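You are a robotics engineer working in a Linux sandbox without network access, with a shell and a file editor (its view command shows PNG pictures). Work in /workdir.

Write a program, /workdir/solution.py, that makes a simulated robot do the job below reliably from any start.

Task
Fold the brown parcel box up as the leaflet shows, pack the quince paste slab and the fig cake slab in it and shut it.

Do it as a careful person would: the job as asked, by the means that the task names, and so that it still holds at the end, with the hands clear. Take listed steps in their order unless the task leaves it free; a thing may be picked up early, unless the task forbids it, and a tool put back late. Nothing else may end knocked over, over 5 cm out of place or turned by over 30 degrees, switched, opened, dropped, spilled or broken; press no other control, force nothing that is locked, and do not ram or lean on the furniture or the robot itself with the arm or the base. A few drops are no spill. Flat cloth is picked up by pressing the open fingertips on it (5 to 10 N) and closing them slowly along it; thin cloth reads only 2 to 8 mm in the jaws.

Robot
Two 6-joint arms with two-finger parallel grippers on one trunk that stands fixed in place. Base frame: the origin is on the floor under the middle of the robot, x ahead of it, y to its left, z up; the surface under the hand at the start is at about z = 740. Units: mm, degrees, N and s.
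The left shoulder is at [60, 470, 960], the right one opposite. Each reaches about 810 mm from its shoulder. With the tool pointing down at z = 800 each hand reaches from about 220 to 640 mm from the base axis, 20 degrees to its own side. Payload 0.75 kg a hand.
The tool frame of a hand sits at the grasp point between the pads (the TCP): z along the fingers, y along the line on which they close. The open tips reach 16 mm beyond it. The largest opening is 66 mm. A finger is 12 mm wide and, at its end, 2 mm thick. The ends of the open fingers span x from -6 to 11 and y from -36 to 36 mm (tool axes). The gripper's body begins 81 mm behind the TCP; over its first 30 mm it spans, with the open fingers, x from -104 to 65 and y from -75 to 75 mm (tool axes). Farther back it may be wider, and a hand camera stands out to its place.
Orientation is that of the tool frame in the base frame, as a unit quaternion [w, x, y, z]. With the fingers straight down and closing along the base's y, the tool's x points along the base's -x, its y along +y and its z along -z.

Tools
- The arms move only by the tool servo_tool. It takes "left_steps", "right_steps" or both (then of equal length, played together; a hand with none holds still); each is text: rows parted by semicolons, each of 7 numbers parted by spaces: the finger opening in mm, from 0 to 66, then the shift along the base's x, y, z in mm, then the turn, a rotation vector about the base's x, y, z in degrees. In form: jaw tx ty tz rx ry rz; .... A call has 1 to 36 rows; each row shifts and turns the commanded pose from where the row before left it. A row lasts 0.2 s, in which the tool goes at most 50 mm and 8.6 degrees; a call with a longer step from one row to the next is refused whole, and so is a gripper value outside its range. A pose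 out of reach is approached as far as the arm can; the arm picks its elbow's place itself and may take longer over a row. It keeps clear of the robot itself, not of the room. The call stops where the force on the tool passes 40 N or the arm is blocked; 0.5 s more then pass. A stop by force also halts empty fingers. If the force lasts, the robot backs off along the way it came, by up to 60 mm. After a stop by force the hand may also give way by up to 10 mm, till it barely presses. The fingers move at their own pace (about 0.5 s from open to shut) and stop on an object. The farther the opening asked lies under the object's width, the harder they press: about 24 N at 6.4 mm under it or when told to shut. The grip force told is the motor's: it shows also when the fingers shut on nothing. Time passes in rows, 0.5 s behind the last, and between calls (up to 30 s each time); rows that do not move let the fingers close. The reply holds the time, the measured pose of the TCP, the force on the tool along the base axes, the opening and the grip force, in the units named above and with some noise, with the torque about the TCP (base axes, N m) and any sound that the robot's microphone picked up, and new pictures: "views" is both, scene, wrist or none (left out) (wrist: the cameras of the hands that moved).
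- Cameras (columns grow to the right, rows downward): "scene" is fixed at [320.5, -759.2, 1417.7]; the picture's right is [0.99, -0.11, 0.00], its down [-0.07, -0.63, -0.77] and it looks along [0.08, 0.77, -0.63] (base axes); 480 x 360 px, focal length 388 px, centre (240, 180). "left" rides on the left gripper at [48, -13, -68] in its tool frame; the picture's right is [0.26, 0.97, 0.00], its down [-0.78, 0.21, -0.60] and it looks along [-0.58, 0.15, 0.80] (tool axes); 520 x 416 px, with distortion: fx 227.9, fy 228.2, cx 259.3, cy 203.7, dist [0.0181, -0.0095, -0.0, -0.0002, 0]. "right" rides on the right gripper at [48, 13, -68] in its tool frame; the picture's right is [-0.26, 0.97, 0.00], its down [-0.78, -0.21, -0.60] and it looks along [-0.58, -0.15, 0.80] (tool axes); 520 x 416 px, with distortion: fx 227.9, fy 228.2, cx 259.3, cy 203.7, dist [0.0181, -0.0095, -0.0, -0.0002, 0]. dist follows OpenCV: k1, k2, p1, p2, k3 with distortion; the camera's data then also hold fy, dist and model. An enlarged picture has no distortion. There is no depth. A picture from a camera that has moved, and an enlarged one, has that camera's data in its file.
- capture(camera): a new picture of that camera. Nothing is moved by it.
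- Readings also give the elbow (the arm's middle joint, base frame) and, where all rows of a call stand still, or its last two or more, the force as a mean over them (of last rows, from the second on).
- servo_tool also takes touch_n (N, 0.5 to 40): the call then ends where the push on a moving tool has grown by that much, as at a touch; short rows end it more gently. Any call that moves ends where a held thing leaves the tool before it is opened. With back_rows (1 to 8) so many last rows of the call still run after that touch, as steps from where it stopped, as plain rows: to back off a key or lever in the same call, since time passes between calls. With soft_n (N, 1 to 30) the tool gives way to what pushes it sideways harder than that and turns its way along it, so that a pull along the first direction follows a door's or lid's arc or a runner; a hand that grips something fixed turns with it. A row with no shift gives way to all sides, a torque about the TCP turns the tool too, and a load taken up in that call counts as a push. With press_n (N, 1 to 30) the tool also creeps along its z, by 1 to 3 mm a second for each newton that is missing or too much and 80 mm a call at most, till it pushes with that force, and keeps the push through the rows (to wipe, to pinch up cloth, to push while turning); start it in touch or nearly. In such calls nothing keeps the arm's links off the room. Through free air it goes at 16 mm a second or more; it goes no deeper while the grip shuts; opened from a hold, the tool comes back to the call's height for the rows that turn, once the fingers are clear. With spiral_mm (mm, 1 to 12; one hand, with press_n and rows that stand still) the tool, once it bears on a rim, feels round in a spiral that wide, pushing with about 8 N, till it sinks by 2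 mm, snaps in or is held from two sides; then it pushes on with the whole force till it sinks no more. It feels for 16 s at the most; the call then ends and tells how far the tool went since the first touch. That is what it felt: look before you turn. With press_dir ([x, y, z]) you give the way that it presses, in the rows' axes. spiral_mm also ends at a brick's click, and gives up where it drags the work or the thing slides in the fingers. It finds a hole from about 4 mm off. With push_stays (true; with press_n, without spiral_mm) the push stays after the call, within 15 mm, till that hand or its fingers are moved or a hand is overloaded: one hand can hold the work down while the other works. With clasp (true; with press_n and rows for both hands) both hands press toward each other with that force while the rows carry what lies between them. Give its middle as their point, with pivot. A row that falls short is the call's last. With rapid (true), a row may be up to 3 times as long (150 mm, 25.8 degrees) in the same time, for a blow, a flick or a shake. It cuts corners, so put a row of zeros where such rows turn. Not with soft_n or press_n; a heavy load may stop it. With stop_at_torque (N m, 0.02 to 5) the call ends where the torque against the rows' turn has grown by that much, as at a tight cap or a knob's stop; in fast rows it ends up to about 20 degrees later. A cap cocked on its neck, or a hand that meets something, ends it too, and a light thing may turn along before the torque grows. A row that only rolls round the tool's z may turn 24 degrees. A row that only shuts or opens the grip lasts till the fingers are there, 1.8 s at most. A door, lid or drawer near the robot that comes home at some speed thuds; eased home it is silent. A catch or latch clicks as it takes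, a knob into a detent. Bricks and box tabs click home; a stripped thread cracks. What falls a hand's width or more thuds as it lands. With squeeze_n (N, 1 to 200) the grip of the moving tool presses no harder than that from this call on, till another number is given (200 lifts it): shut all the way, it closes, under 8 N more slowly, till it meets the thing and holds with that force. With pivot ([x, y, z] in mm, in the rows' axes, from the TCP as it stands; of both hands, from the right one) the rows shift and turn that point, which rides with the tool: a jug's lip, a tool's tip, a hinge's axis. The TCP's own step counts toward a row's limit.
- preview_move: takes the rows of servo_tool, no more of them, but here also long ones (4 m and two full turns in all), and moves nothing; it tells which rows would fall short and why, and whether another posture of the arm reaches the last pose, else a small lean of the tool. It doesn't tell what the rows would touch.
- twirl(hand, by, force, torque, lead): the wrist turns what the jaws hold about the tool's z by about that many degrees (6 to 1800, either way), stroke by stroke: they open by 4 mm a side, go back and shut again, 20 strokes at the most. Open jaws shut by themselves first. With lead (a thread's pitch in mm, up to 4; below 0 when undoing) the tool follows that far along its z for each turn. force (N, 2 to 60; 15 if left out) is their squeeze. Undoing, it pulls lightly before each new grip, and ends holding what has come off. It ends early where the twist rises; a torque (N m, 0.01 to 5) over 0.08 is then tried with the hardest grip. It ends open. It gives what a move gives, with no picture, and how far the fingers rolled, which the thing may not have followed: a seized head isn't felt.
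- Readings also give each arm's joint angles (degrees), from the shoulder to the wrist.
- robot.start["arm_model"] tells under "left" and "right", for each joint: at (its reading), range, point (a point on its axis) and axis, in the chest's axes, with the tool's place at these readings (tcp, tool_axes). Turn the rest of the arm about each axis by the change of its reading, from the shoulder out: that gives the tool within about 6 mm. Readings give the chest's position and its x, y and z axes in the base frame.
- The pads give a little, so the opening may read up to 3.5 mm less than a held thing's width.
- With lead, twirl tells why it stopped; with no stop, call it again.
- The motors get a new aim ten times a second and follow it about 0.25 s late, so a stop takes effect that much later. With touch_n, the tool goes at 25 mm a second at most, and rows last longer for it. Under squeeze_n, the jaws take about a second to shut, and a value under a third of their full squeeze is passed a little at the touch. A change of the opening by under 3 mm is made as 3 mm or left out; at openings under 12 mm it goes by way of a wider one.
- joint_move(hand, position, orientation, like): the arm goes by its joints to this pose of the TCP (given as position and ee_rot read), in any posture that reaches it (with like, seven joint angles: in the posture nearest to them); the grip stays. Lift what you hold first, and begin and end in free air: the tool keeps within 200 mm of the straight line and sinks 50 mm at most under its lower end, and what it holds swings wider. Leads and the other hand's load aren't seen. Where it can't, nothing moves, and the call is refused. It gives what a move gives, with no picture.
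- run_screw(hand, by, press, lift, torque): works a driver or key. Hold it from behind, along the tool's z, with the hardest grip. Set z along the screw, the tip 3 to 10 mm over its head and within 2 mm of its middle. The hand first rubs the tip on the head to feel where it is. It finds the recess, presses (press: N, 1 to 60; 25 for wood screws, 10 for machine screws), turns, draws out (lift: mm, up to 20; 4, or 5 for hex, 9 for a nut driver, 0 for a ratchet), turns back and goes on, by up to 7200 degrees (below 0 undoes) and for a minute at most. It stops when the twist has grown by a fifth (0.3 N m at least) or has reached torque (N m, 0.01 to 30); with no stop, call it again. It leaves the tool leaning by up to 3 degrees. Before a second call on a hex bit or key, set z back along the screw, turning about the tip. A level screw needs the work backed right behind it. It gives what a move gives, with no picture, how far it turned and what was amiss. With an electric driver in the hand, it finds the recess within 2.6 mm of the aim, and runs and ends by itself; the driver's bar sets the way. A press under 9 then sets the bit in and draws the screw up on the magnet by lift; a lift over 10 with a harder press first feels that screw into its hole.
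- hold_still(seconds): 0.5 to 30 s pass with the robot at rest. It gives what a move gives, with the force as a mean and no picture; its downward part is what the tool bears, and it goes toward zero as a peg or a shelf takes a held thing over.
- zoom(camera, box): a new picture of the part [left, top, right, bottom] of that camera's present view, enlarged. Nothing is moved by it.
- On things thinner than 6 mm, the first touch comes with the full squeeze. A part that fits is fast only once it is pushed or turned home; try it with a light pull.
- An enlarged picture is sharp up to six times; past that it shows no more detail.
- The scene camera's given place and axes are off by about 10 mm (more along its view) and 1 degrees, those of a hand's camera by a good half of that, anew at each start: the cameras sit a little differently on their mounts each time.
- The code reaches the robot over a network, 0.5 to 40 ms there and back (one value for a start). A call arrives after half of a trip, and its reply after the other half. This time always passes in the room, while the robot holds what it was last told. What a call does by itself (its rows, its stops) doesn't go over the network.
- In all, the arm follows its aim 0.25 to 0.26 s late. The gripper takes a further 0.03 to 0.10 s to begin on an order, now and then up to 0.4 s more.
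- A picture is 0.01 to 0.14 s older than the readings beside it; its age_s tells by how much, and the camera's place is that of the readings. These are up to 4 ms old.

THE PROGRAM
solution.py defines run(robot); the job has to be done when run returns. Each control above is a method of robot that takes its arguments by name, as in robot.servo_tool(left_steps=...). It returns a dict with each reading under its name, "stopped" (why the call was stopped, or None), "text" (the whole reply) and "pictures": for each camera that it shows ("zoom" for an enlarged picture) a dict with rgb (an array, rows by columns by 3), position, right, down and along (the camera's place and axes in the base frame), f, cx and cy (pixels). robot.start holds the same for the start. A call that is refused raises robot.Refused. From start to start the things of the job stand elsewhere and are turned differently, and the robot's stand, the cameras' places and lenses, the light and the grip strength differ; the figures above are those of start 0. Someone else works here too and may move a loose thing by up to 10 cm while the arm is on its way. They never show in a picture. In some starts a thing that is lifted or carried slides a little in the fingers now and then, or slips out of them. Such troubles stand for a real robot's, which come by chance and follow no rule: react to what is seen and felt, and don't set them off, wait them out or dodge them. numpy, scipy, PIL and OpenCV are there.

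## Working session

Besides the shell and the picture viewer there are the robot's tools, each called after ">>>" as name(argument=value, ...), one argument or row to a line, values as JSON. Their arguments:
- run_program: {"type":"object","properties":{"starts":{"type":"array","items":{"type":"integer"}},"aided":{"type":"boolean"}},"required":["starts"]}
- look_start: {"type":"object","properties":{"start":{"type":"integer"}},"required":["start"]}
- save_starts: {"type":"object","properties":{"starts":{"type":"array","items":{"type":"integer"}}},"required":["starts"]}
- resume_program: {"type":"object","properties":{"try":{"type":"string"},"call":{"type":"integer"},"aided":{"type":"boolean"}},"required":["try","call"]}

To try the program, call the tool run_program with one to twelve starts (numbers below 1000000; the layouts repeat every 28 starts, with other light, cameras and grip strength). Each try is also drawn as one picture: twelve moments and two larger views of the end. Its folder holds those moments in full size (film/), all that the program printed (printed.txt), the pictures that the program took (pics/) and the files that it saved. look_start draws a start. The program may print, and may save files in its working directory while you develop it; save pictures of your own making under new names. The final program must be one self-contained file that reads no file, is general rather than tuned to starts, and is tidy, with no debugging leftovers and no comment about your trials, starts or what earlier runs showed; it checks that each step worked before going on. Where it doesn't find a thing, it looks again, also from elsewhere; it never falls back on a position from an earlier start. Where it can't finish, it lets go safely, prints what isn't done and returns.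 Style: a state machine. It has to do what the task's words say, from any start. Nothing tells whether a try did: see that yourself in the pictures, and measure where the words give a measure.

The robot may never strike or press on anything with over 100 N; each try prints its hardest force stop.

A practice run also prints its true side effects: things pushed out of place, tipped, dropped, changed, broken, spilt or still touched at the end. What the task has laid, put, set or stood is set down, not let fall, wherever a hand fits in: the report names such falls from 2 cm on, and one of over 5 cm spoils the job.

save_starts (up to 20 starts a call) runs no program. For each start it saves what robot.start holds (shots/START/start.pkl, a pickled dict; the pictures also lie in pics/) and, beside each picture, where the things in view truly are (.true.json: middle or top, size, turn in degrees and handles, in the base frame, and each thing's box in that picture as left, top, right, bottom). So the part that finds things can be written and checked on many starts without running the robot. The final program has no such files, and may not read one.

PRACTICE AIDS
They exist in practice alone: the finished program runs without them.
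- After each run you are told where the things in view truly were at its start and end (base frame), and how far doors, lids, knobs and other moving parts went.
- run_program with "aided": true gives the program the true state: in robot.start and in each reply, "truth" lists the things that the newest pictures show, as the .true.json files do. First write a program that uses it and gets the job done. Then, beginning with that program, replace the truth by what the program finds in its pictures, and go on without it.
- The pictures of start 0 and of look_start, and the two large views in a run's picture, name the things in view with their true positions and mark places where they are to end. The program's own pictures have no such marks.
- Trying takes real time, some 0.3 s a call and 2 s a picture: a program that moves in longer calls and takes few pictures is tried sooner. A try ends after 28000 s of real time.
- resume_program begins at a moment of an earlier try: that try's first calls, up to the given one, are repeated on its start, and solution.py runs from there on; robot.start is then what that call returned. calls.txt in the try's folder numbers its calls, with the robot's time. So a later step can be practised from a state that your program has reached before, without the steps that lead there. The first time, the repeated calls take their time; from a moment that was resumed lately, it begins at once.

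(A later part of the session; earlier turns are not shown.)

>>> run_program(
  starts=[3,5,7,8,9,10],
  aided=true,
)

```text
start 3: the program ran to its end; ended at 314 s after 178 calls; force stops 1, the hardest at 40 N; side effects: none; picture: runs/098_start3/film.png
truly, at the start (base frame, mm): brown parcel box middle [338.0, -7.0, 741.0], turned -56.0 degrees; quince paste slab middle [312.0, 343.0, 750.0], turned 80.0 degrees; brown parcel box inside top [342.0, -5.0, 743.0], turned -56.0 degrees; fig cake slab middle [529.0, -360.0, 750.0], turned -68.0 degrees; brown parcel box right front ear middle [331.0, -156.0, 741.0], turned to -0.0 degrees (shut 90.0, open 0.0); brown parcel box right outer wall middle [411.0, -116.0, 741.0], turned to -0.0 degrees (shut 90.0, open 0.0); brown parcel box front wall middle [264.0, -56.0, 741.0], turned to 0.0 degrees (shut 90.0, open 0.0); brown parcel box right wall top middle [430.0, -146.0, 741.0], turned to 0.0 degrees (shut 90.0, open 0.0); brown parcel box right inner wall middle [450.0, -176.0, 741.0], turned to 0.0 degrees (shut 90.0, open 0.0); brown parcel box left outer wall middle [266.0, 102.0, 741.0], turned to -0.0 degrees (shut 90.0, open 0.0); brown parcel box left wall top middle [246.0, 132.0, 741.0], turned to 0.0 degrees (shut 90.0, open 0.0); brown parcel box right back ear middle [478.0, -59.0, 741.0], turned to 0.0 degrees (shut 90.0, open 0.0); brown parcel box left inner wall middle [227.0, 161.0, 741.0], turned to 0.0 degrees (shut 90.0, open 0.0); brown parcel box left back ear middle [345.0, 141.0, 741.0], turned to 0.0 degrees (shut 90.0, open 0.0); brown parcel box left front ear middle [199.0, 45.0, 741.0], turned to -0.0 degrees (shut 90.0, open 0.0); brown parcel box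 back wall middle [413.0, 42.0, 741.0], turned to -0.0 degrees (shut 90.0, open 0.0)
truly, at the end (base frame, mm): brown parcel box middle [385.0, 3.0, 741.0], turned -90.0 degrees; quince paste slab middle [421.0, 408.0, 750.0], turned 80.0 degrees; brown parcel box inside top [389.0, 3.0, 743.0], turned -90.0 degrees; fig cake slab middle [453.0, -370.0, 750.0], turned -63.0 degrees; brown parcel box left back ear middle [452.0, 99.0, 780.0], turned to 89.0 degrees (shut 90.0, open 0.0); brown parcel box right back ear middle [452.0, -92.0, 780.0], turned to 89.2 degrees (shut 90.0, open 0.0); brown parcel box left inner wall middle [385.0, 206.0, 742.0], turned to -0.0 degrees (shut 90.0, open 0.0); brown parcel box left wall top middle [385.0, 170.0, 742.0], turned to 0.1 degrees (shut 90.0, open 0.0); brown parcel box right inner wall middle [385.0, -199.0, 742.0], turned to -0.1 degrees (shut 90.0, open 0.0); brown parcel box right wall top middle [385.0, -163.0, 742.0], turned to 0.1 degrees (shut 90.0, open 0.0); brown parcel box left outer wall middle [385.0, 134.0, 742.0], turned to 0.0 degrees (shut 90.0, open 0.0); brown parcel box right outer wall middle [385.0, -128.0, 742.0], turned to 0.1 degrees (shut 90.0, open 0.0); brown parcel box left lid wing middle [539.0, 115.0, 812.0], turned to 0.0 degrees (shut 90.0, open 0.0); brown parcel box right lid wing middle [539.0, -107.0, 812.0], turned to 0.0 degrees (shut 90.0, open 0.0); brown parcel box left front ear middle [297.0, 123.0, 742.0], turned to 0.6 degrees (shut 90.0, open 0.0); brown parcel box right front ear middle [297.0, -117.0, 742.0], turned to 0.2 degrees (shut 90.0, open 0.0)
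truly, parts that move: brown parcel box right front ear turns from 90 (shut) to 0 (open) degrees: -0 at the start, -0 to 0.3 on the way, 0.2 at the end; brown parcel box right outer wall turns from 90 (shut) to 0 (open) degrees: -0 at the start, -0 to 0.3 on the way, 0.1 at the end; brown parcel box front wall turns from 90 (shut) to 0 (open) degrees: 0 at the start, 0 to 0.2 on the way, 0.2 at the end; brown parcel box right wall top turns from 90 (shut) to 0 (open) degrees: 0 at the start, 0 to 0.2 on the way, 0.1 at the end; brown parcel box right inner wall turns from 90 (shut) to 0 (open) degrees: 0 at the start, -0.1 to 0 on the way, -0.1 at the end; brown parcel box left outer wall turns from 90 (shut) to 0 (open) degrees: -0 at the start, -0 to 0.6 on the way, 0 at the end; brown parcel box left wall top turns from 90 (shut) to 0 (open) degrees: 0 at the start, 0 to 0.2 on the way, 0.1 at the end; brown parcel box right back ear turns from 90 (shut) to 0 (open) degrees: 0 at the start, 0 to 172 on the way, 89.2 at the end
fig cake slab out of the way: the fig cake slab is not where it was
front wall creased: stopped in row 11 (right hand): the force on the tool passed its limit at 40 N (the readings are from after the stop); the commanded pose is now the measured one
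DEV STOP front wall creased

start 5: the program ran to its end; ended at 841 s after 482 calls; force stops 1, the hardest at 41 N; side effects: none; picture: runs/098_start5/film.png
truly, at the start (base frame, mm): brown parcel box middle [361.0, -56.0, 741.0], turned -80.0 degrees; quince paste slab middle [363.0, 244.0, 750.0], turned 140.0 degrees; brown parcel box inside top [365.0, -56.0, 743.0], turned -80.0 degrees; fig cake slab middle [427.0, -387.0, 750.0], turned 132.0 degrees; brown parcel box left outer wall middle [340.0, 73.0, 741.0], turned to -0.0 degrees (shut 90.0, open 0.0); brown parcel box left wall top middle [334.0, 108.0, 741.0], turned to 0.0 degrees (shut 90.0, open 0.0); brown parcel box left inner wall middle [328.0, 143.0, 741.0], turned to 0.0 degrees (shut 90.0, open 0.0); brown parcel box left back ear middle [428.0, 77.0, 741.0], turned to 0.0 degrees (shut 90.0, open 0.0); brown parcel box left front ear middle [255.0, 48.0, 741.0], turned to -0.0 degrees (shut 90.0, open 0.0); brown parcel box back wall middle [449.0, -42.0, 741.0], turned to -0.0 degrees (shut 90.0, open 0.0); brown parcel box left lid wing middle [517.0, 82.0, 741.0], turned to 0.0 degrees (shut 90.0, open 0.0); brown parcel box front wall middle [274.0, -71.0, 741.0], turned to 0.0 degrees (shut 90.0, open 0.0); brown parcel box right wall top middle [389.0, -221.0, 741.0], turned to 0.0 degrees (shut 90.0, open 0.0); brown parcel box right inner wall middle [395.0, -256.0, 741.0], turned to 0.0 degrees (shut 90.0, open 0.0); brown parcel box right outer wall middle [383.0, -185.0, 741.0], turned to -0.0 degrees (shut 90.0, open 0.0); brown parcel box right front ear middle [295.0, -189.0, 741.0], turned to -0.0 degrees (shut 90.0, open 0.0)
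truly, at the end (base frame, mm): brown parcel box middle [362.0, -89.0, 741.0], turned -89.0 degrees; quince paste slab middle [367.0, -57.0, 753.0], turned 2.0 degrees; fig cake slab middle [363.0, -128.0, 753.0], turned 178.0 degrees; brown parcel box left lid wing middle [358.0, -4.0, 822.0], turned to 94.9 degrees (shut 90.0, open 0.0); brown parcel box right lid wing middle [361.0, -174.0, 822.0], turned to 95.2 degrees (shut 90.0, open 0.0); brown parcel box left wall top middle [361.0, 6.0, 806.0], turned to 93.9 degrees (shut 90.0, open 0.0); brown parcel box right wall top middle [363.0, -185.0, 806.0], turned to 90.6 degrees (shut 90.0, open 0.0); brown parcel box left outer wall middle [361.0, 9.0, 774.0], turned to 89.6 degrees (shut 90.0, open 0.0); brown parcel box right outer wall middle [364.0, -188.0, 774.0], turned to 89.6 degrees (shut 90.0, open 0.0); brown parcel box tuck flap middle [305.0, -90.0, 865.0], turned to 60.4 degrees (shut 90.0, open 0.0); brown parcel box lid middle [375.0, -89.0, 841.0], turned to 50.0 degrees (shut 90.0, open 0.0); brown parcel box front wall middle [306.0, -90.0, 774.0], turned to 90.8 degrees (shut 90.0, open 0.0); brown parcel box back wall middle [418.0, -89.0, 774.0], turned to 91.1 degrees (shut 90.0, open 0.0)
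truly, parts that move: brown parcel box left outer wall turns from 90 (shut) to 0 (open) degrees: -0 at the start, -0 to 90.4 on the way, 89.6 at the end; brown parcel box left wall top turns from 90 (shut) to 0 (open) degrees: 0 at the start, 0 to 98.5 on the way, 93.9 at the end; brown parcel box left inner wall turns from 90 (shut) to 0 (open) degrees: 0 at the start, -0.1 to 107.4 on the way, 85.4 at the end; brown parcel box left back ear turns from 90 (shut) to 0 (open) degrees: 0 at the start, 0 to 172 on the way, 89.5 at the end; brown parcel box left front ear turns from 90 (shut) to 0 (open) degrees: -0 at the start, -13.5 to 172 on the way, 89.5 at the end; brown parcel box back wall turns from 90 (shut) to 0 (open) degrees: -0 at the start, -0 to 92.4 on the way, 91.1 at the end; brown parcel box left lid wing turns from 90 (shut) to 0 (open) degrees: 0 at the start, 0 to 172 on the way, 94.9 at the end; brown parcel box front wall turns from 90 (shut) to 0 (open) degrees: 0 at the start, 0 to 141.8 on the way, 90.8 at the end
front wall up: stopped in row 10 (right hand): the force on the tool passed its limit at 41 N (the readings are from after the stop); the commanded pose is now the measured one
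DEV STOP lid shut

start 7: the program ran to its end; ended at 760 s after 433 calls; force stops 1, the hardest at 40 N; side effects: none; picture: runs/098_start7/film.png
truly, at the start (base frame, mm): brown parcel box middle [337.0, -35.0, 741.0], turned -89.0 degrees; quince paste slab middle [382.0, 311.0, 750.0], turned 140.0 degrees; brown parcel box inside top [341.0, -35.0, 743.0], turned -89.0 degrees; fig cake slab middle [461.0, -475.0, 750.0], turned -163.0 degrees; brown parcel box right wall top middle [339.0, -202.0, 741.0], turned to 0.0 degrees (shut 90.0, open 0.0); brown parcel box left outer wall middle [335.0, 96.0, 741.0], turned to -0.0 degrees (shut 90.0, open 0.0); brown parcel box right outer wall middle [339.0, -166.0, 741.0], turned to -0.0 degrees (shut 90.0, open 0.0); brown parcel box right inner wall middle [340.0, -237.0, 741.0], turned to 0.0 degrees (shut 90.0, open 0.0); brown parcel box left wall top middle [335.0, 132.0, 741.0], turned to 0.0 degrees (shut 90.0, open 0.0); brown parcel box right back ear middle [426.0, -153.0, 741.0], turned to 0.0 degrees (shut 90.0, open 0.0); brown parcel box left back ear middle [423.0, 86.0, 741.0], turned to 0.0 degrees (shut 90.0, open 0.0); brown parcel box left inner wall middle [334.0, 167.0, 741.0], turned to 0.0 degrees (shut 90.0, open 0.0); brown parcel box left front ear middle [248.0, 84.0, 741.0], turned to -0.0 degrees (shut 90.0, open 0.0); brown parcel box right front ear middle [251.0, -156.0, 741.0], turned to -0.0 degrees (shut 90.0, open 0.0); brown parcel box back wall middle [426.0, -33.0, 741.0], turned to -0.0 degrees (shut 90.0, open 0.0); brown parcel box front wall middle [248.0, -36.0, 741.0], turned to 0.0 degrees (shut 90.0, open 0.0)
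truly, at the end (base frame, mm): brown parcel box left wall top middle [322.0, 6.0, 806.0], turned to 93.9 degrees (shut 90.0, open 0.0); brown parcel box right wall top middle [332.0, -184.0, 807.0], turned to 90.4 degrees (shut 90.0, open 0.0); brown parcel box left outer wall middle [322.0, 10.0, 774.0], turned to 89.6 degrees (shut 90.0, open 0.0); brown parcel box left lid wing middle [324.0, -4.0, 780.0], turned to 95.1 degrees (shut 90.0, open 0.0); brown parcel box left inner wall middle [323.0, 3.0, 774.0], turned to 85.4 degrees (shut 90.0, open 0.0); brown parcel box right outer wall middle [332.0, -187.0, 774.0], turned to 89.6 degrees (shut 90.0, open 0.0); brown parcel box right lid wing middle [332.0, -174.0, 780.0], turned to 95.0 degrees (shut 90.0, open 0.0); brown parcel box right inner wall middle [331.0, -180.0, 774.0], turned to 89.0 degrees (shut 90.0, open 0.0); brown parcel box lid middle [327.0, -89.0, 804.0], turned to 91.2 degrees (shut 90.0, open 0.0); brown parcel box front wall middle [270.0, -92.0, 774.0], turned to 89.2 degrees (shut 90.0, open 0.0); brown parcel box tuck flap middle [273.0, -91.0, 773.0], turned to 88.4 degrees (shut 90.0, open 0.0); brown parcel box back wall middle [383.0, -86.0, 774.0], turned to 91.2 degrees (shut 90.0, open 0.0)
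truly, parts that move: brown parcel box right wall top turns from 90 (shut) to 0 (open) degrees: 0 at the start, -0.3 to 98.6 on the way, 90.4 at the end; brown parcel box left outer wall turns from 90 (shut) to 0 (open) degrees: -0 at the start, -0 to 90.4 on the way, 89.6 at the end; brown parcel box right outer wall turns from 90 (shut) to 0 (open) degrees: -0 at the start, -3.1 to 90.4 on the way, 89.6 at the end; brown parcel box right inner wall turns from 90 (shut) to 0 (open) degrees: 0 at the start, 0 to 109.2 on the way, 89 at the end; brown parcel box left wall top turns from 90 (shut) to 0 (open) degrees: 0 at the start, -0.1 to 98.3 on the way, 93.9 at the end; brown parcel box right back ear turns from 90 (shut) to 0 (open) degrees: 0 at the start, 0 to 172 on the way, 89.5 at the end; brown parcel box left back ear turns from 90 (shut) to 0 (open) degrees: 0 at the start, 0 to 172 on the way, 89.5 at the end; brown parcel box left inner wall turns from 90 (shut) to 0 (open) degrees: 0 at the start, -0.1 to 112.6 on the way, 85.4 at the end
front wall up: stopped in row 36 (right hand): the force on the tool passed its limit at 40 N (the readings are from after the stop); the commanded pose is now the measured one
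The box is folded, packed and shut.

start 8: the program ran to its end; ended at 761 s after 435 calls; force stops 0; side effects: none; picture: runs/098_start8/film.png
truly, at the start (base frame, mm): brown parcel box middle [342.0, -113.0, 741.0], turned -110.0 degrees; quince paste slab middle [324.0, 272.0, 750.0], turned -46.0 degrees; brown parcel box inside top [345.0, -114.0, 743.0], turned -110.0 degrees; fig cake slab middle [534.0, -354.0, 750.0], turned -57.0 degrees; brown parcel box left inner wall middle [410.0, 78.0, 741.0], turned to 0.0 degrees (shut 90.0, open 0.0); brown parcel box left wall top middle [398.0, 44.0, 741.0], turned to 0.0 degrees (shut 90.0, open 0.0); brown parcel box left front ear middle [300.0, 30.0, 741.0], turned to -0.0 degrees (shut 90.0, open 0.0); brown parcel box left outer wall middle [386.0, 11.0, 741.0], turned to -0.0 degrees (shut 90.0, open 0.0); brown parcel box left back ear middle [465.0, -29.0, 741.0], turned to 0.0 degrees (shut 90.0, open 0.0); brown parcel box front wall middle [258.0, -82.0, 741.0], turned to 0.0 degrees (shut 90.0, open 0.0); brown parcel box right back ear middle [383.0, -255.0, 741.0], turned to 0.0 degrees (shut 90.0, open 0.0); brown parcel box right lid wing middle [470.0, -277.0, 741.0], turned to 0.0 degrees (shut 90.0, open 0.0); brown parcel box right outer wall middle [297.0, -236.0, 741.0], turned to -0.0 degrees (shut 90.0, open 0.0); brown parcel box right wall top middle [285.0, -269.0, 741.0], turned to 0.0 degrees (shut 90.0, open 0.0); brown parcel box right inner wall middle [273.0, -303.0, 741.0], turned to 0.0 degrees (shut 90.0, open 0.0); brown parcel box back wall middle [426.0, -143.0, 741.0], turned to -0.0 degrees (shut 90.0, open 0.0)
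truly, at the end (base frame, mm): brown parcel box left wall top middle [335.0, 6.0, 806.0], turned to 94.7 degrees (shut 90.0, open 0.0); brown parcel box right wall top middle [341.0, -185.0, 807.0], turned to 81.2 degrees (shut 90.0, open 0.0); brown parcel box left outer wall middle [335.0, 9.0, 774.0], turned to 89.6 degrees (shut 90.0, open 0.0); brown parcel box left lid wing middle [336.0, -5.0, 780.0], turned to 94.9 degrees (shut 90.0, open 0.0); brown parcel box left inner wall middle [335.0, 2.0, 774.0], turned to 84.7 degrees (shut 90.0, open 0.0); brown parcel box right outer wall middle [341.0, -188.0, 774.0], turned to 89.6 degrees (shut 90.0, open 0.0); brown parcel box right inner wall middle [341.0, -181.0, 776.0], turned to 98.1 degrees (shut 90.0, open 0.0); brown parcel box right lid wing middle [342.0, -174.0, 780.0], turned to 95.2 degrees (shut 90.0, open 0.0); brown parcel box lid middle [338.0, -90.0, 804.0], turned to 91.2 degrees (shut 90.0, open 0.0); brown parcel box front wall middle [281.0, -91.0, 774.0], turned to 89.2 degrees (shut 90.0, open 0.0); brown parcel box tuck flap middle [284.0, -91.0, 773.0], turned to 88.4 degrees (shut 90.0, open 0.0); brown parcel box back wall middle [394.0, -88.0, 774.0], turned to 91.2 degrees (shut 90.0, open 0.0)
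truly, parts that move: brown parcel box left inner wall turns from 90 (shut) to 0 (open) degrees: 0 at the start, 0 to 109.4 on the way, 84.7 at the end; brown parcel box left wall top turns from 90 (shut) to 0 (open) degrees: 0 at the start, 0 to 98.4 on the way, 94.7 at the end; brown parcel box left front ear turns from 90 (shut) to 0 (open) degrees: -0 at the start, -18.6 to 172 on the way, 89.5 at the end; brown parcel box left outer wall turns from 90 (shut) to 0 (open) degrees: -0 at the start, -0 to 90.4 on the way, 89.6 at the end; brown parcel box left back ear turns from 90 (shut) to 0 (open) degrees: 0 at the start, 0 to 172 on the way, 89.5 at the end; brown parcel box front wall turns from 90 (shut) to 0 (open) degrees: 0 at the start, 0 to 144.1 on the way, 89.2 at the end; brown parcel box right back ear turns from 90 (shut) to 0 (open) degrees: 0 at the start, 0 to 172 on the way, 89.5 at the end; brown parcel box right lid wing turns from 90 (shut) to 0 (open) degrees: 0 at the start, -0.1 to 172 on the way, 95.2 at the end
The box is folded, packed and shut.

start 9: the program ran to its end; ended at 773 s after 439 calls; force stops 1, the hardest at 43 N; side effects: none; picture: runs/098_start9/film.png
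truly, at the start (base frame, mm): brown parcel box middle [317.0, -82.0, 741.0], turned -59.0 degrees; quince paste slab middle [500.0, 290.0, 750.0], turned 91.0 degrees; brown parcel box inside top [321.0, -80.0, 743.0], turned -59.0 degrees; fig cake slab middle [474.0, -324.0, 750.0], turned 59.0 degrees; brown parcel box left back ear middle [330.0, 66.0, 741.0], turned to 0.0 degrees (shut 90.0, open 0.0); brown parcel box left lid wing middle [411.0, 104.0, 741.0], turned to 0.0 degrees (shut 90.0, open 0.0); brown parcel box left wall top middle [231.0, 61.0, 741.0], turned to 0.0 degrees (shut 90.0, open 0.0); brown parcel box left inner wall middle [213.0, 91.0, 741.0], turned to 0.0 degrees (shut 90.0, open 0.0); brown parcel box left outer wall middle [250.0, 30.0, 741.0], turned to -0.0 degrees (shut 90.0, open 0.0); brown parcel box front wall middle [241.0, -128.0, 741.0], turned to 0.0 degrees (shut 90.0, open 0.0); brown parcel box right front ear middle [304.0, -230.0, 741.0], turned to -0.0 degrees (shut 90.0, open 0.0); brown parcel box right outer wall middle [385.0, -194.0, 741.0], turned to -0.0 degrees (shut 90.0, open 0.0); brown parcel box right wall top middle [404.0, -225.0, 741.0], turned to 0.0 degrees (shut 90.0, open 0.0); brown parcel box back wall middle [394.0, -36.0, 741.0], turned to -0.0 degrees (shut 90.0, open 0.0); brown parcel box lid middle [468.0, 9.0, 741.0], turned to -0.0 degrees (shut 90.0, open 0.0); brown parcel box right back ear middle [454.0, -139.0, 741.0], turned to 0.0 degrees (shut 90.0, open 0.0)
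truly, at the end (base frame, mm): brown parcel box middle [353.0, -95.0, 741.0], turned -89.0 degrees; quince paste slab middle [362.0, -61.0, 753.0], turned 0.0 degrees; fig cake slab middle [355.0, -134.0, 753.0], turned 177.0 degrees; brown parcel box right lid wing middle [351.0, -180.0, 820.0], turned to 95.3 degrees (shut 90.0, open 0.0); brown parcel box left lid wing middle [348.0, -10.0, 820.0], turned to 94.9 degrees (shut 90.0, open 0.0); brown parcel box right wall top middle [354.0, -190.0, 807.0], turned to 82.1 degrees (shut 90.0, open 0.0); brown parcel box left wall top middle [352.0, 0.0, 806.0], turned to 94.7 degrees (shut 90.0, open 0.0); brown parcel box right outer wall middle [354.0, -193.0, 774.0], turned to 89.6 degrees (shut 90.0, open 0.0); brown parcel box left outer wall middle [351.0, 4.0, 774.0], turned to 89.6 degrees (shut 90.0, open 0.0); brown parcel box right inner wall middle [354.0, -186.0, 775.0], turned to 97.2 degrees (shut 90.0, open 0.0); brown parcel box tuck flap middle [294.0, -96.0, 860.0], turned to 61.2 degrees (shut 90.0, open 0.0); brown parcel box lid middle [364.0, -95.0, 839.0], turned to 52.2 degrees (shut 90.0, open 0.0); brown parcel box front wall middle [297.0, -96.0, 774.0], turned to 90.8 degrees (shut 90.0, open 0.0); brown parcel box back wall middle [409.0, -94.0, 774.0], turned to 91.1 degrees (shut 90.0, open 0.0)
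truly, parts that move: brown parcel box left back ear turns from 90 (shut) to 0 (open) degrees: 0 at the start, 0 to 172 on the way, 89.5 at the end; brown parcel box left lid wing turns from 90 (shut) to 0 (open) degrees: 0 at the start, -0.8 to 172 on the way, 94.9 at the end; brown parcel box left wall top turns from 90 (shut) to 0 (open) degrees: 0 at the start, 0 to 98.2 on the way, 94.7 at the end; brown parcel box left inner wall turns from 90 (shut) to 0 (open) degrees: 0 at the start, 0 to 107.1 on the way, 84.7 at the end; brown parcel box left outer wall turns from 90 (shut) to 0 (open) degrees: -0 at the start, -0 to 90.4 on the way, 89.6 at the end; brown parcel box front wall turns from 90 (shut) to 0 (open) degrees: 0 at the start, 0 to 145.2 on the way, 90.8 at the end; brown parcel box right front ear turns from 90 (shut) to 0 (open) degrees: -0 at the start, -21.1 to 172 on the way, 89.5 at the end; brown parcel box right outer wall turns from 90 (shut) to 0 (open) degrees: -0 at the start, -2.4 to 90.4 on the way, 89.6 at the end
quince paste slab packed: the quince paste slab is not in the fingers
lid shut: stopped in row 13 (right hand): the force on the tool passed its limit at 43 N (the readings are from after the stop); the commanded pose is now the measured one
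DEV STOP lid shut

start 10: the program ran to its end; ended at 348 s after 207 calls; force stops 0; side effects: none; picture: runs/098_start10/film.png
truly, at the start (base frame, mm): brown parcel box middle [305.0, -57.0, 741.0], turned -114.0 degrees; quince paste slab middle [380.0, 377.0, 750.0], turned -146.0 degrees; brown parcel box inside top [309.0, -59.0, 743.0], turned -114.0 degrees; fig cake slab middle [490.0, -332.0, 750.0], turned -150.0 degrees; brown parcel box left front ear middle [273.0, 88.0, 741.0], turned to -0.0 degrees (shut 90.0, open 0.0); brown parcel box right back ear middle [337.0, -202.0, 741.0], turned to 0.0 degrees (shut 90.0, open 0.0); brown parcel box right outer wall middle [252.0, -177.0, 741.0], turned to -0.0 degrees (shut 90.0, open 0.0); brown parcel box back wall middle [387.0, -93.0, 741.0], turned to -0.0 degrees (shut 90.0, open 0.0); brown parcel box left outer wall middle [358.0, 63.0, 741.0], turned to -0.0 degrees (shut 90.0, open 0.0); brown parcel box left wall top middle [373.0, 95.0, 741.0], turned to 0.0 degrees (shut 90.0, open 0.0); brown parcel box right wall top middle [238.0, -210.0, 741.0], turned to 0.0 degrees (shut 90.0, open 0.0); brown parcel box left inner wall middle [387.0, 128.0, 741.0], turned to 0.0 degrees (shut 90.0, open 0.0); brown parcel box right lid wing middle [422.0, -230.0, 741.0], turned to 0.0 degrees (shut 90.0, open 0.0); brown parcel box right inner wall middle [224.0, -242.0, 741.0], turned to 0.0 degrees (shut 90.0, open 0.0); brown parcel box front wall middle [224.0, -22.0, 741.0], turned to 0.0 degrees (shut 90.0, open 0.0); brown parcel box right front ear middle [177.0, -132.0, 741.0], turned to -0.0 degrees (shut 90.0, open 0.0)
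truly, at the end (base frame, mm): brown parcel box middle [351.0, -122.0, 774.0], turned -110.0 degrees; quince paste slab middle [380.0, 377.0, 750.0], turned -146.0 degrees; brown parcel box inside top [354.0, -123.0, 773.0], turned -110.0 degrees; fig cake slab middle [416.0, -413.0, 750.0], turned -150.0 degrees; brown parcel box left front ear middle [369.0, -26.0, 831.0], turned to 87.1 degrees (shut 90.0, open 0.0); brown parcel box left outer wall middle [395.0, 1.0, 775.0], turned to 0.3 degrees (shut 90.0, open 0.0); brown parcel box front wall middle [314.0, -108.0, 838.0], turned to 68.2 degrees (shut 90.0, open 0.0); brown parcel box left wall top middle [408.0, 35.0, 775.0], turned to 0.1 degrees (shut 90.0, open 0.0); brown parcel box left inner wall middle [420.0, 68.0, 775.0], turned to -0.1 degrees (shut 90.0, open 0.0); brown parcel box right front ear middle [305.0, -205.0, 831.0], turned to 91.5 degrees (shut 90.0, open 0.0); brown parcel box left back ear middle [456.0, -59.0, 767.0], turned to 89.4 degrees (shut 90.0, open 0.0); brown parcel box right outer wall middle [306.0, -245.0, 775.0], turned to 0.6 degrees (shut 90.0, open 0.0); brown parcel box back wall middle [425.0, -149.0, 742.0], turned to 34.9 degrees (shut 90.0, open 0.0); brown parcel box right wall top middle [294.0, -279.0, 775.0], turned to 0.2 degrees (shut 90.0, open 0.0); brown parcel box right back ear middle [391.0, -238.0, 767.0], turned to 89.2 degrees (shut 90.0, open 0.0); brown parcel box right inner wall middle [282.0, -312.0, 775.0], turned to -0.0 degrees (shut 90.0, open 0.0)
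truly, parts that move: brown parcel box left front ear turns from 90 (shut) to 0 (open) degrees: -0 at the start, -18.6 to 162.3 on the way, 87.1 at the end; brown parcel box right back ear turns from 90 (shut) to 0 (open) degrees: 0 at the start, 0 to 172 on the way, 89.2 at the end; brown parcel box right outer wall turns from 90 (shut) to 0 (open) degrees: -0 at the start, -0 to 0.8 on the way, 0.6 at the end; brown parcel box back wall turns from 90 (shut) to 0 (open) degrees: -0 at the start, -0 to 92.4 on the way, 34.9 at the end; brown parcel box left outer wall turns from 90 (shut) to 0 (open) degrees: -0 at the start, -0 to 1.3 on the way, 0.3 at the end; brown parcel box left wall top turns from 90 (shut) to 0 (open) degrees: 0 at the start, 0 to 0.1 on the way, 0.1 at the end; brown parcel box right wall top turns from 90 (shut) to 0 (open) degrees: 0 at the start, 0 to 0.2 on the way, 0.2 at the end; brown parcel box left inner wall turns from 90 (shut) to 0 (open) degrees: 0 at the start, -0.1 to 0 on the way, -0.1 at the end
front ears in: the fingers have missed the card
DEV STOP front ears in
```

```bash
cd /workdir; python3 tools/summ.py 098
```

```text
3: bf qpso fcso <#32 the fig cake slab is not where it was> lbei:91/90 rbei:92/92 bwc:26/26 bwc:39/39 fwc <#121 stopped in row 11 (right hand): the force on the tool passed its limit> fwc fwc fwc
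5: bf qpso lbei:90/90 rbei:91/90 bwc:26/26 bwc:27/27 bwc:39/39 fwc:40/39 fwu:72/72 fei:92/76 fei:91/76 (#205  ['right hand out of reach, approached as far as the arm can=row ) (#209  ['left hand out of reach, approached as far as the arm can=row 9) REACH fwu:72/73 <#213 stopped in row 10 (right hand): the force on the tool passed its limit> fei:92/100 lsl:6 rsl:6 qpsp fcsp wi:92/95 fb:62/63 ls:60/60 ls:40/40 (#463  ["right hand out of reach, approached as far as the arm can=row ) ls:49/50 ls
7: bf qpso lbei:91/90 rbei:91/90 bwc:26/26 bwc:39/39 fwc:35/35 (#115  ["left hand out of reach, approached as far as the arm can=row 1) fwu:72/73 fei:92/80 (#166  ['heard=thud']) fwu <#173 stopped in row 36 (right hand): the force on the tool passed its limit> fwu:72/73 fei:92/100 lsl:10 rsl:6 qpsp fcsp wi:91/95 fb:62/64 ls:84/91
8: bf qpso fcso lbei:77/90 lbei:78/95 rbei:91/90 lbei:83/98 bwc:27/26 bwc:27/27 bwc:39/39 fwc:39/37 fwu:73/73 fei:92/95 lsl:6 rsl:6 qpsp fcsp wi:92/96 fb:62/63 ls
9: bf qpso fcso lbei:76/92 lbei:96/96 rbei:92/92 bwc:26/26 bwc:39/39 fwc:39/38 (#144  ["left hand out of reach, approached as far as the arm can=row 1) fwu:72/73 fei:92/95 lsl:6 rsl:6 qpsp <#299 the quince paste slab is not in the fingers> qpsp fcsp wi:92/95 fb:63/62 ls:41/40 <#401 stopped in row 13 (right hand): the force on the tool passed its limit> ls:49/49 ls:52/52 ls
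10: bf fcso lbei:93/92 rbei:92/90 bwc:27/26 bwc:39/39 fwc:35/35 fwu:72/73 fei:92/88 fei:92/101 fei <#196 the fingers have missed the card> (#204  ['left hand out of reach, approached as far as the arm can=row 3) REACH fei
```

```bash
cd /workdir && python3 tools/summ.py 098 3 'front wall creased'; echo S5; python3 tools/summ.py 098 5 'front wall' 'front ears' | cut -c1-190
```

```text
== #121 t=199 front wall creased 1
   MOVED box [289 1 741] [374 -5 741] -89.0 0
  look#128 574 x=376.4/375.0 y=-1.5/-6.0 yaw=1.7/1.0 back=36.9/36.4
   down [0.1 0.8 -0.2]
NOTE#135 stopped in row 11 (right hand): the force on the tool passed its limit at 40 N (the readin []
HITCH stopped in row 11 (right hand): the force on the tool passed its limit at 40 N (the readings are from after the stop); the commanded pose is now the measured one
  look#140 536 x=381.6/380.0 y=3.8/0.0 yaw=1.1/1.0
== #140 t=240 front wall creased 2
   down [-1.8 -0.1 -0.3]
#148 scooped [22.2 11.1 -5 ] [-0 0 -6] [10 -4 28] 65.7 T[383,2,741 y0 t0]
#153 peak [11.7 6.4 0 ] [-5 6 1] [4 -4 27] 36.3 T[383,2,741 y0 t0]
  look#159 553 x=385.4/384.0 y=5.7/2.0 yaw=0.5/0.0
== #159 t=277 front wall creased 3
   down [-4 1.2 -0.4]
#167 scooped [20.7 13.3 -7.6] [-2 -0 -6] [10 -2 28] 63.4 T[385,4,741 y0 t0]
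#172 peak [12 7.6 -1.9] [-5 7 1] [8 1 26] 36.8 T[385,4,741 y0 t0]
  look#178 538 x=386.5/385.0 y=7.3/3.0 yaw=0.4/0.0
== #178 t=314 front wall creased 4
S5
== #119 t=188 front wall creased 1
   MOVED box [303 -14 741] [378 -3 741] -90.0 0
  look#126 578 x=376.9/378.0 y=-1.6/-3.0 yaw=0.8/0.0 back=36.8/36.7
   down [-3 1.5 -0.5]
#134 scooped [7.7 5.1 -1.1] [-7 -1 -0] [13 -4 33] 66.0 T[379,-1,741 y0 t0] front=54
#139 peak [8.4 4.3 -1.8] [-8 6 1] [5 -3 32] 37.4 T[379,-1,741 y0 t0] front=83
  look#145 568 x=377.7/379.0 y=-1.8/-3.0 yaw=0.8/0.0 front=40.7/39.8
== #145 t=240 front wall up 1
#152 peak [-7.4 2.4 -3.9] [-12 12 16] [6 5 30] 24.0 T[381,-1,741 y0 t0] front=142 lfe=-14 rfe=-14
  look#158 639 x=379.4/381.0 y=-0.0/-1.0 yaw=0.7/0.0 front=72.3/72.3
== #158 t=268 front ears in 1
#163 pinched [2.1 -2.5 0.5] [-1 4 2] [-2 -3 3] 1.9 T[382,-1,742 y0 t0] lfe=-1 rfe=1
#164 pinched [1.1 2.5 1.8] [-2 -3 3] [-1 4 2] 1.9 T[382,-1,742 y0 t0]
#166 twisted [1.4 2.2 -1.4] [-4 12 4] [-2 -4 7] 1.9 T[383,-2,742 y-1 t0] lfe=130
#169 twisted [0.4 0.2 1.1] [-3 -6 4] [3 -4 -4] 1.9 T[382,-1,742 y0 t0] lfe=60 rfe=130
   MOVED box [382 -1 742] [370 -26 755] -90.0 13
#177 crimped [1.1 5 -2.9] [0 6 2] [-2 -11 3] 0.0 T[372,-32,753 y-2 t12] back=33 front=64 lfe=88 rfe=172
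#178 crimped [1.4 -4.6 -5.4] [-2 -11 3] [0 6 2] 9.1 T[372,-32,753 y-2 t12]
   MOVED box [372 -32 753] [355 -78 784] -106.0 34
   MOVED box [355 -78 784] [326 -87 742] -117.0 0
  look#183 421 x=325.3/326.0 y=-86.3/-87.0 yaw=-26.7/-27.0 front=68.7/56.0 lfe=59.9/66.1~2 rfe=92.0/76.6~2
  look#187 403 x=325.0/326.0 y=-86.2/-87.0 yaw=-26.7/-27.0 front=68.3/56.0 lfe=59.9/66.1~2 rfe=92.0/76.6~2
== #187 t=321 front ears in 2
   MOVED box [326 -87 742] [381 -8 741] -94.0 0
  look#194 631 x=379.9/382.0 y=-6.4/-8.0 yaw=-3.0/-4.0 front=57.7/56.6 rfe=91.8/76.6~2
#199 pinched [1.5 -0.4 0.4] [-1 4 3] [-3 -7 1] 1.9 T[382,-9,742 y-4 t0]
#200 pinched [0.6 -0.2 -0.9] [-3 -7 1] [-1 4 3] 1.9 T[382,-9,742 y-4 t0]
REACH left [295.1 141.5 820.2] 6.5 [64 12 129 -52 21 176]
REACH left [291.7 149.8 810.9] 22.3 [62 12 134 -68 14 176]
REACH right [278.4 -144.3 819.5] 35.4 [66 12 130 -51 27 178]
REACH right [277 -151.1 812.6] 9.3 [66 12 133 -61 24 178]
REACH left [311.3 136.1 768.5] 11.4 [60 22 129 -86 11 176]
REACH right [296.6 -140.8 768.5] 5.8 [62 22 129 -78 19 178]
NOTE#205 ['right hand out of reach, approached as far as the arm can=row 1 (row 1: joint 6 at its end (1 is at the shoulder); short by 2.0 mm and 4.0 degrees)']
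REACH left [311 64.8 771 ] 89.0 [66 28 115 -62 17 176]
REACH right [303.9 -70 771 ] 109.5 [67 29 115 -60 24 178]
#207 crimped [-6.6 64.4 -3.9] [-2 2 2] [-1 -3 2] 0.0 T[382,-9,742 y-4 t0]
#208 crimped [-6 -67.4 -4.7] [-1 -3 2] [-2 2 2] 0.5 T[382,-9,742 y-4 t0]
REACH left [316 69.1 774 ] 84.5 [65 28 116 -61 16 176]
REACH right [308.3 -74.8 774 ] 106.6 [66 28 116 -60 24 178]
NOTE#209 ['left hand out of reach, approached as far as the arm can=row 9 (row 9: joint 6 at its end (1 is at the shoulder); short by 9.0 mm and 2.0 degrees)']
REACH left [294 135.9 859 ] 22.5 [63 6 129 -43 21 176]
REACH right [279.4 -138.9 859 ] 58.9 [66 5 129 -45 29 178]
  look#213 639 x=381.0/382.0 y=-7.9/-9.0 yaw=-3.1/-4.0
== #213 t=371 front wall up 2
NOTE#219 stopped in row 10 (right hand): the force on the tool passed its limit at 41 N (the readin []
HITCH stopped in row 10 (right hand): the force on the tool passed its limit at 41 N (the readings are from after the stop); the commanded pose is now the measured one
   MOVED box [396 -6 742] [409 -8 775] -97.0 36
  look#224 812 x=397.2/409.0 y=-5.8/-8.0 yaw=-6.6/-7.0 base=36.2 front=72.7/73.1~5
== #224 t=394 front ears in 3
#229 pinched [-0.8 -0.2 0.3] [10 -10 -0] [0 0 2] 1.9 T[409,-8,775 y-7 t36]
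#230 pinched [0.5 0.8 2.7] [0 0 2] [10 -10 -0] 1.9 T[409,-8,775 y-7 t36]
   MOVED box [409 -8 775] [408 -28 775] -96.0 36
#237 crimped [1.8 1.7 -1.2] [10 -5 0] [0 -2 1] 2.9 T[407,-33,775 y-7 t34] front=81 lfe=172 rfe=172
#238 crimped [4.4 -1.6 -2.1] [0 -2 1] [10 -5 0] 9.1 T[407,-33,775 y-7 t34]
   MOVED box [407 -33 775] [404 -87 776] -102.0 37
  look#243 727 x=393.6/404.0 y=-83.8/-87.0 yaw=-11.8/-12.0 front=72.1/67.5 lfe=92.0/95.1~2 rfe=92.2/100.5~2
  look#247 828 x=393.3/404.0 y=-83.8/-87.0 yaw=-11.7/-12.0 rfe=92.2/100.5~2
```

```bash
cd /workdir && for s in 5 7 8 9; do echo S$s; python3 tools/summ.py 098 $s 'lid shut 1' | grep -v MOVED| cut -c1-170; done; for s in 7 8 9 10; do echo S$s;  python3 tools/summ.py 098 $s 'front ears in 1' | grep -v MOVED| grep -v pinched | cut -c1-150; done
```

```text
S5
== #448 t=784 lid shut 1
#452 fork T[334,-92,741 y0 t0] flap=125 li=85 lt=94 lw=95 lid=2 rt=91 rw=95 l:e[-0.1 -0.1 -0 ]F[4 -7 -0] r:e[1.9 -3.6 -7.9]F[6 8 3]
#454 66 T[333,-94,741 y0 t0] lid=60 rfe=90 l:e[-0.2 -0.1 0 ]F[5 -6 0] r:e[8.8 -7.3 4.3]F[-1 1 6]
#456 pressed T[320,-89,742 y2 t0] flap=101 lid=73 ri=89 l:e[-0.2 -0.1 0 ]F[5 -6 1] r:e[8.9 -3.7 20 ]F[-0 -8 35]
  look#461 722 x=317.7/318.0 y=-88.6/-89.0 yaw=2.8/2.0 lid=60.6/60.9 flap=114.8/104.9~2 lt=81.0/94.0~2 li=98.0/85.4~2 lw=91.4/95.0~2 rt=81.0/90.7~2 ri=98.0/88.7~2 rfe=93.
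S7
== #420 t=739 lid shut 1
#424 fork T[334,-89,741 y1 t0] flap=122 li=85 lt=94 lw=95 lid=2 rt=90 rw=95 l:e[-0.2 -0 0.1]F[6 -9 0] r:e[1.3 -3.4 -6.8]F[8 10 4]
#426 66 T[337,-91,741 y1 t0] flap=120 lid=61 rfe=90 l:e[-0.2 -0 0.1]F[6 -7 1] r:e[6.8 -6.7 3.6]F[-0 1 4]
#428 pressed T[327,-89,741 y3 t0] flap=88 lid=91 ri=89 l:e[-0.2 -0 0.1]F[5 -8 1] r:e[-1.8 -8.8 -4.9]F[1 3 7]
  look#433 768 x=330.1/327.0 y=-88.6/-89.0 yaw=2.9/3.0 lid=84.8/91.2 flap=91.7/88.4 lt=81.0/93.9~2 li=98.0/85.4~2 rt=80.9/90.4~2 ri=98.0/89.0~2 rw=91.8/95.0~2
S8
== #422 t=739 lid shut 1
#426 fork T[343,-88,741 y1 t0] flap=121 lbe=90 li=85 lt=95 lw=95 lid=2 l:e[-0.7 0.1 0 ]F[6 -8 2] r:e[1.2 -3.9 -6.5]F[8 10 5]
#428 66 T[343,-91,741 y1 t0] lid=61 rfe=90 l:e[-0.8 0 0 ]F[6 -9 2] r:e[5.9 -7.6 3.5]F[0 1 4]
#430 pressed T[338,-89,741 y2 t0] flap=88 lid=91 l:e[-0.8 0 0 ]F[5 -8 2] r:e[-2.5 -9 -4 ]F[1 3 5]
  look#435 705 x=331.1/338.0 y=-91.9/-90.0 yaw=1.3/2.0 flap=92.0/88.4~2 lt=81.0/94.7~2 li=98.0/84.7~2 lbe=84.1/89.5 lw=92.0/94.9~2 rfe=94.3/89.5~2
S9
== #401 t=707 lid shut 1
#405 fork T[322,-91,742 y0 t0] flap=129 li=84 lt=95 rw=95 l:e[-0.1 -0.1 -0 ]F[3 -5 -0] r:e[1.1 -4.7 -12.4]F[7 11 3]
#407 66 T[321,-93,741 y0 t0] flap=126 lid=62 rfe=90 l:e[-0.1 -0.1 -0 ]F[4 -5 -1] r:e[7.3 -6.4 0.1]F[0 2 5]
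NOTE#408 stopped in row 13 (right hand): the force on the tool passed its limit at 43 N (the readin []
HITCH stopped in row 13 (right hand): the force on the tool passed its limit at 43 N (the readings are from after the stop); the commanded pose is now the measured one
  look#413 589 x=321.2/309.0 y=-91.2/-91.0 yaw=1.9/2.0 lid=41.7/40.8 flap=64.8/73.3 lt=81.2/94.7~2 li=98.0/84.7~2 rfe=92.8/89.5~2 rw=91.7/95.3~2
S7
== #144 t=244 front ears in 1
#152 twisted [1.1 -0 0 ] [-2 9 3] [-4 -6 2] 1.8 T[376,0,741 y0 t0] lfe=130
#155 twisted [1.5 0.8 0.2] [-4 -7 2] [3 -6 -4] 1.8 T[376,0,742 y-1 t0] lfe=61 rfe=130
#163 crimped [-0.8 2.3 -4.6] [-3 9 4] [-1 -6 1] 0.0 T[363,-33,755 y-3 t13] back=33 front=64 lfe=89 rfe=172
#164 crimped [0.4 -2.9 -5.7] [-1 -6 1] [-3 9 4] 8.8 T[363,-33,755 y-3 t13]
NOTE#166 ['heard=thud']
  look#169 440 x=321.2/318.0 y=-123.9/-125.0 yaw=-22.4/-22.0 front=63.2/56.4 back=37.1/37.2 lfe=62.1/66.1 rfe=92.0/80.6~2
  look#173 481 x=321.2/318.0 y=-124.7/-125.0 yaw=-22.2/-22.0 front=57.1/56.4 rfe=92.0/80.6~2
S8
== #208 t=352 front ears in 1
#216 twisted [0.2 -0.9 -0.5] [-3 8 4] [-2 -5 2] 1.8 T[383,5,742 y1 t0] lfe=130
#219 twisted [1.3 0.9 0.1] [-2 -6 4] [3 -6 -2] 1.8 T[382,4,742 y0 t0] lfe=61 rfe=130
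#227 crimped [-0.1 3.5 -5 ] [-2 8 2] [-3 -9 2] 5.5 T[371,2,754 y0 t12] back=33 front=66 lfe=172 rfe=172
#228 crimped [-0.1 -3.1 -3.9] [-3 -9 2] [-2 8 2] 6.2 T[371,2,754 y0 t12]
  look#233 744 x=358.4/372.0 y=-0.2/2.0 yaw=-1.0/0.0 base=31.4 front=70.8/66.4 lfe=91.9/95.8~2 lbe=84.6/89.4~2 rfe=92.0/95.2~2
S9
== #173 t=295 front ears in 1
#181 twisted [0.7 -0.1 -0.2] [-2 6 3] [-3 -6 2] 2.0 T[369,2,741 y2 t0] lfe=130
#184 twisted [-0.1 1.5 0.9] [-2 -6 4] [2 -6 -3] 1.8 T[367,1,742 y1 t0] lfe=60 rfe=130
#192 crimped [1.2 3.4 -5.2] [-3 9 2] [-3 -9 1] 6.0 T[361,1,753 y2 t11] front=68 lfe=172 rfe=172
#193 crimped [2.1 -1.7 -3.9] [-3 -9 1] [-3 9 2] 6.2 T[361,1,753 y2 t11]
  look#198 666 x=364.5/358.0 y=-2.5/-2.0 yaw=1.7/2.0 base=24.6 front=72.9/67.4~2 lfe=92.0/95.3~2 rfe=92.0/95.2~2
S10
== #144 t=249 front ears in 1
#152 twisted [-0.6 2 -1.3] [-4 9 3] [-1 -4 1] 1.8 T[381,-1,742 y-1 t0] front=75 lfe=130
#155 twisted [-1 1.2 -2 ] [-4 -8 3] [4 -5 -4] 1.8 T[382,-1,742 y-2 t0] lfe=60 rfe=131
#163 crimped [1.4 1.5 -4.6] [-1 8 3] [-3 -11 1] 0.0 T[370,-38,756 y-4 t13] front=65 lfe=96 rfe=172
#164 crimped [0.5 -5.6 -5.5] [-3 -11 1] [-1 8 3] 9.2 T[370,-38,756 y-4 t13]
  look#169 785 x=369.6/377.0 y=-71.5/-76.0 yaw=-17.4/-18.0 base=32.1 front=62.3/62.4 back=32.2/33.3 lfe=61.0/66.7~2 rfe=92.1/88.5~2
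  look#173 809 x=368.4/377.0 y=-71.9/-76.0 yaw=-17.2/-18.0
```

```bash
cd /workdir && python3 tools/summ.py 098 9 'quince paste slab packed' | cut -c1-200; for s in 5 7 8 9; do python3 tools/summ.py 098 $s 'wings in 1' | grep -E 'crimped|twisted' | cut -c1-150 | sed -n '2,3p'; done; python3 - <<'EOF'
from PIL import Image
import glob
ims=[Image.open(f) for f in ['runs/098_start7/o433.jpg','runs/098_start8/o435.jpg','runs/098_start9/o413.jpg']]
W=Image.new('RGB',(1800,1440))
for i,im in enumerate(ims): W.paste(im.resize((1800,480)),(0,480*i))
W.save('v/b.png')
EOF
```

```text
== #299 t=524 quince paste slab packed 1
   slab {'quince paste slab': array([417.8, 412.3, 91.5])} [409.0, 413.0, 750.0] 91.0
#305 gripped [-1.3 1.8 -1.6] [2 -1 2] [3 3 -1] 49.8 T[333,-3,741 y0 t0] rfe=90
   MOVED qui [408 413 750] [407 414 767] 92.0 0
   MOVED qui [407 414 767] [382 348 750] 62.0 0
NOTE#307 stopped in row 10 (left hand): the held thing left the tool; the commanded pose is now the []
HITCH the quince paste slab is not in the fingers
  look#313 630 x=344.4/333.0 y=-4.0/-3.0 yaw=0.1/0.0 rfe=92.3/89.5~2
== #313 t=547 quince paste slab packed 2
   slab {'quince paste slab': array([391 , 347.3, 62.7])} [382.0, 348.0, 750.0] 62.0
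#319 gripped [3.4 -0.4 -0 ] [-4 2 2] [6 6 2] 49.8 T[333,-3,741 y0 t0] rfe=90
   MOVED qui [385 347 751] [384 347 768] 63.0 0
   MOVED qui [384 347 768] [322 230 769] 0.0 1
   MOVED qui [322 230 769] [338 29 828] -1.0 1
#323 over [0 0 0] [-5 8 -1] [6 7 1] 49.8 T[333,-3,741 y0 t0] lfe=90
   MOVED qui [338 29 828] [332 32 769] -1.0 1
#327 down [-0.3 1.9 -0.7] [-3 4 4] [6 5 2] 49.8 T[333,-3,741 y0 t0]
  look#332 627 x=343.2/332.0 y=-1.3/0.0 yaw=-0.9/-1.0 rfe=92.4/89.5~2
#409 twisted [0.8 0.6 2.8] [-5 -9 1] [3 -5 -4] 2.2 T[354,0,742 y1 t0] lw=60 rw=123
#417 crimped [0.6 2.2 -2.1] [-6 6 0] [-6 -7 1] 5.8 T[352,-6,741 y1 t0] lw=172 rfe=90 rw=172
#381 twisted [1.3 2 0.8] [-4 -9 1] [4 -6 -4] 2.1 T[348,5,741 y1 t0] lw=60 rw=124
#389 crimped [1.6 3.9 -3 ] [-4 7 3] [-6 -9 2] 5.7 T[348,2,741 y2 t0] lw=172 rfe=90 rw=172
#383 twisted [-0.1 1.9 2 ] [-4 -8 2] [3 -7 -4] 2.0 T[357,1,742 y0 t0] lw=60 rw=123
#391 crimped [1 3.1 -3.2] [-7 9 2] [-6 -10 1] 5.9 T[355,-1,742 y1 t0] lw=172 rfe=90 rw=172
#362 twisted [-0.3 0.7 1.5] [-6 -8 1] [4 -5 -4] 2.2 T[340,1,742 y1 t0] lw=59 rw=123
#370 crimped [2.2 1.3 -1.1] [-8 9 1] [-6 -9 2] 6.0 T[340,-3,741 y1 t0] front=89 lw=172 rfe=90 rw=172
```

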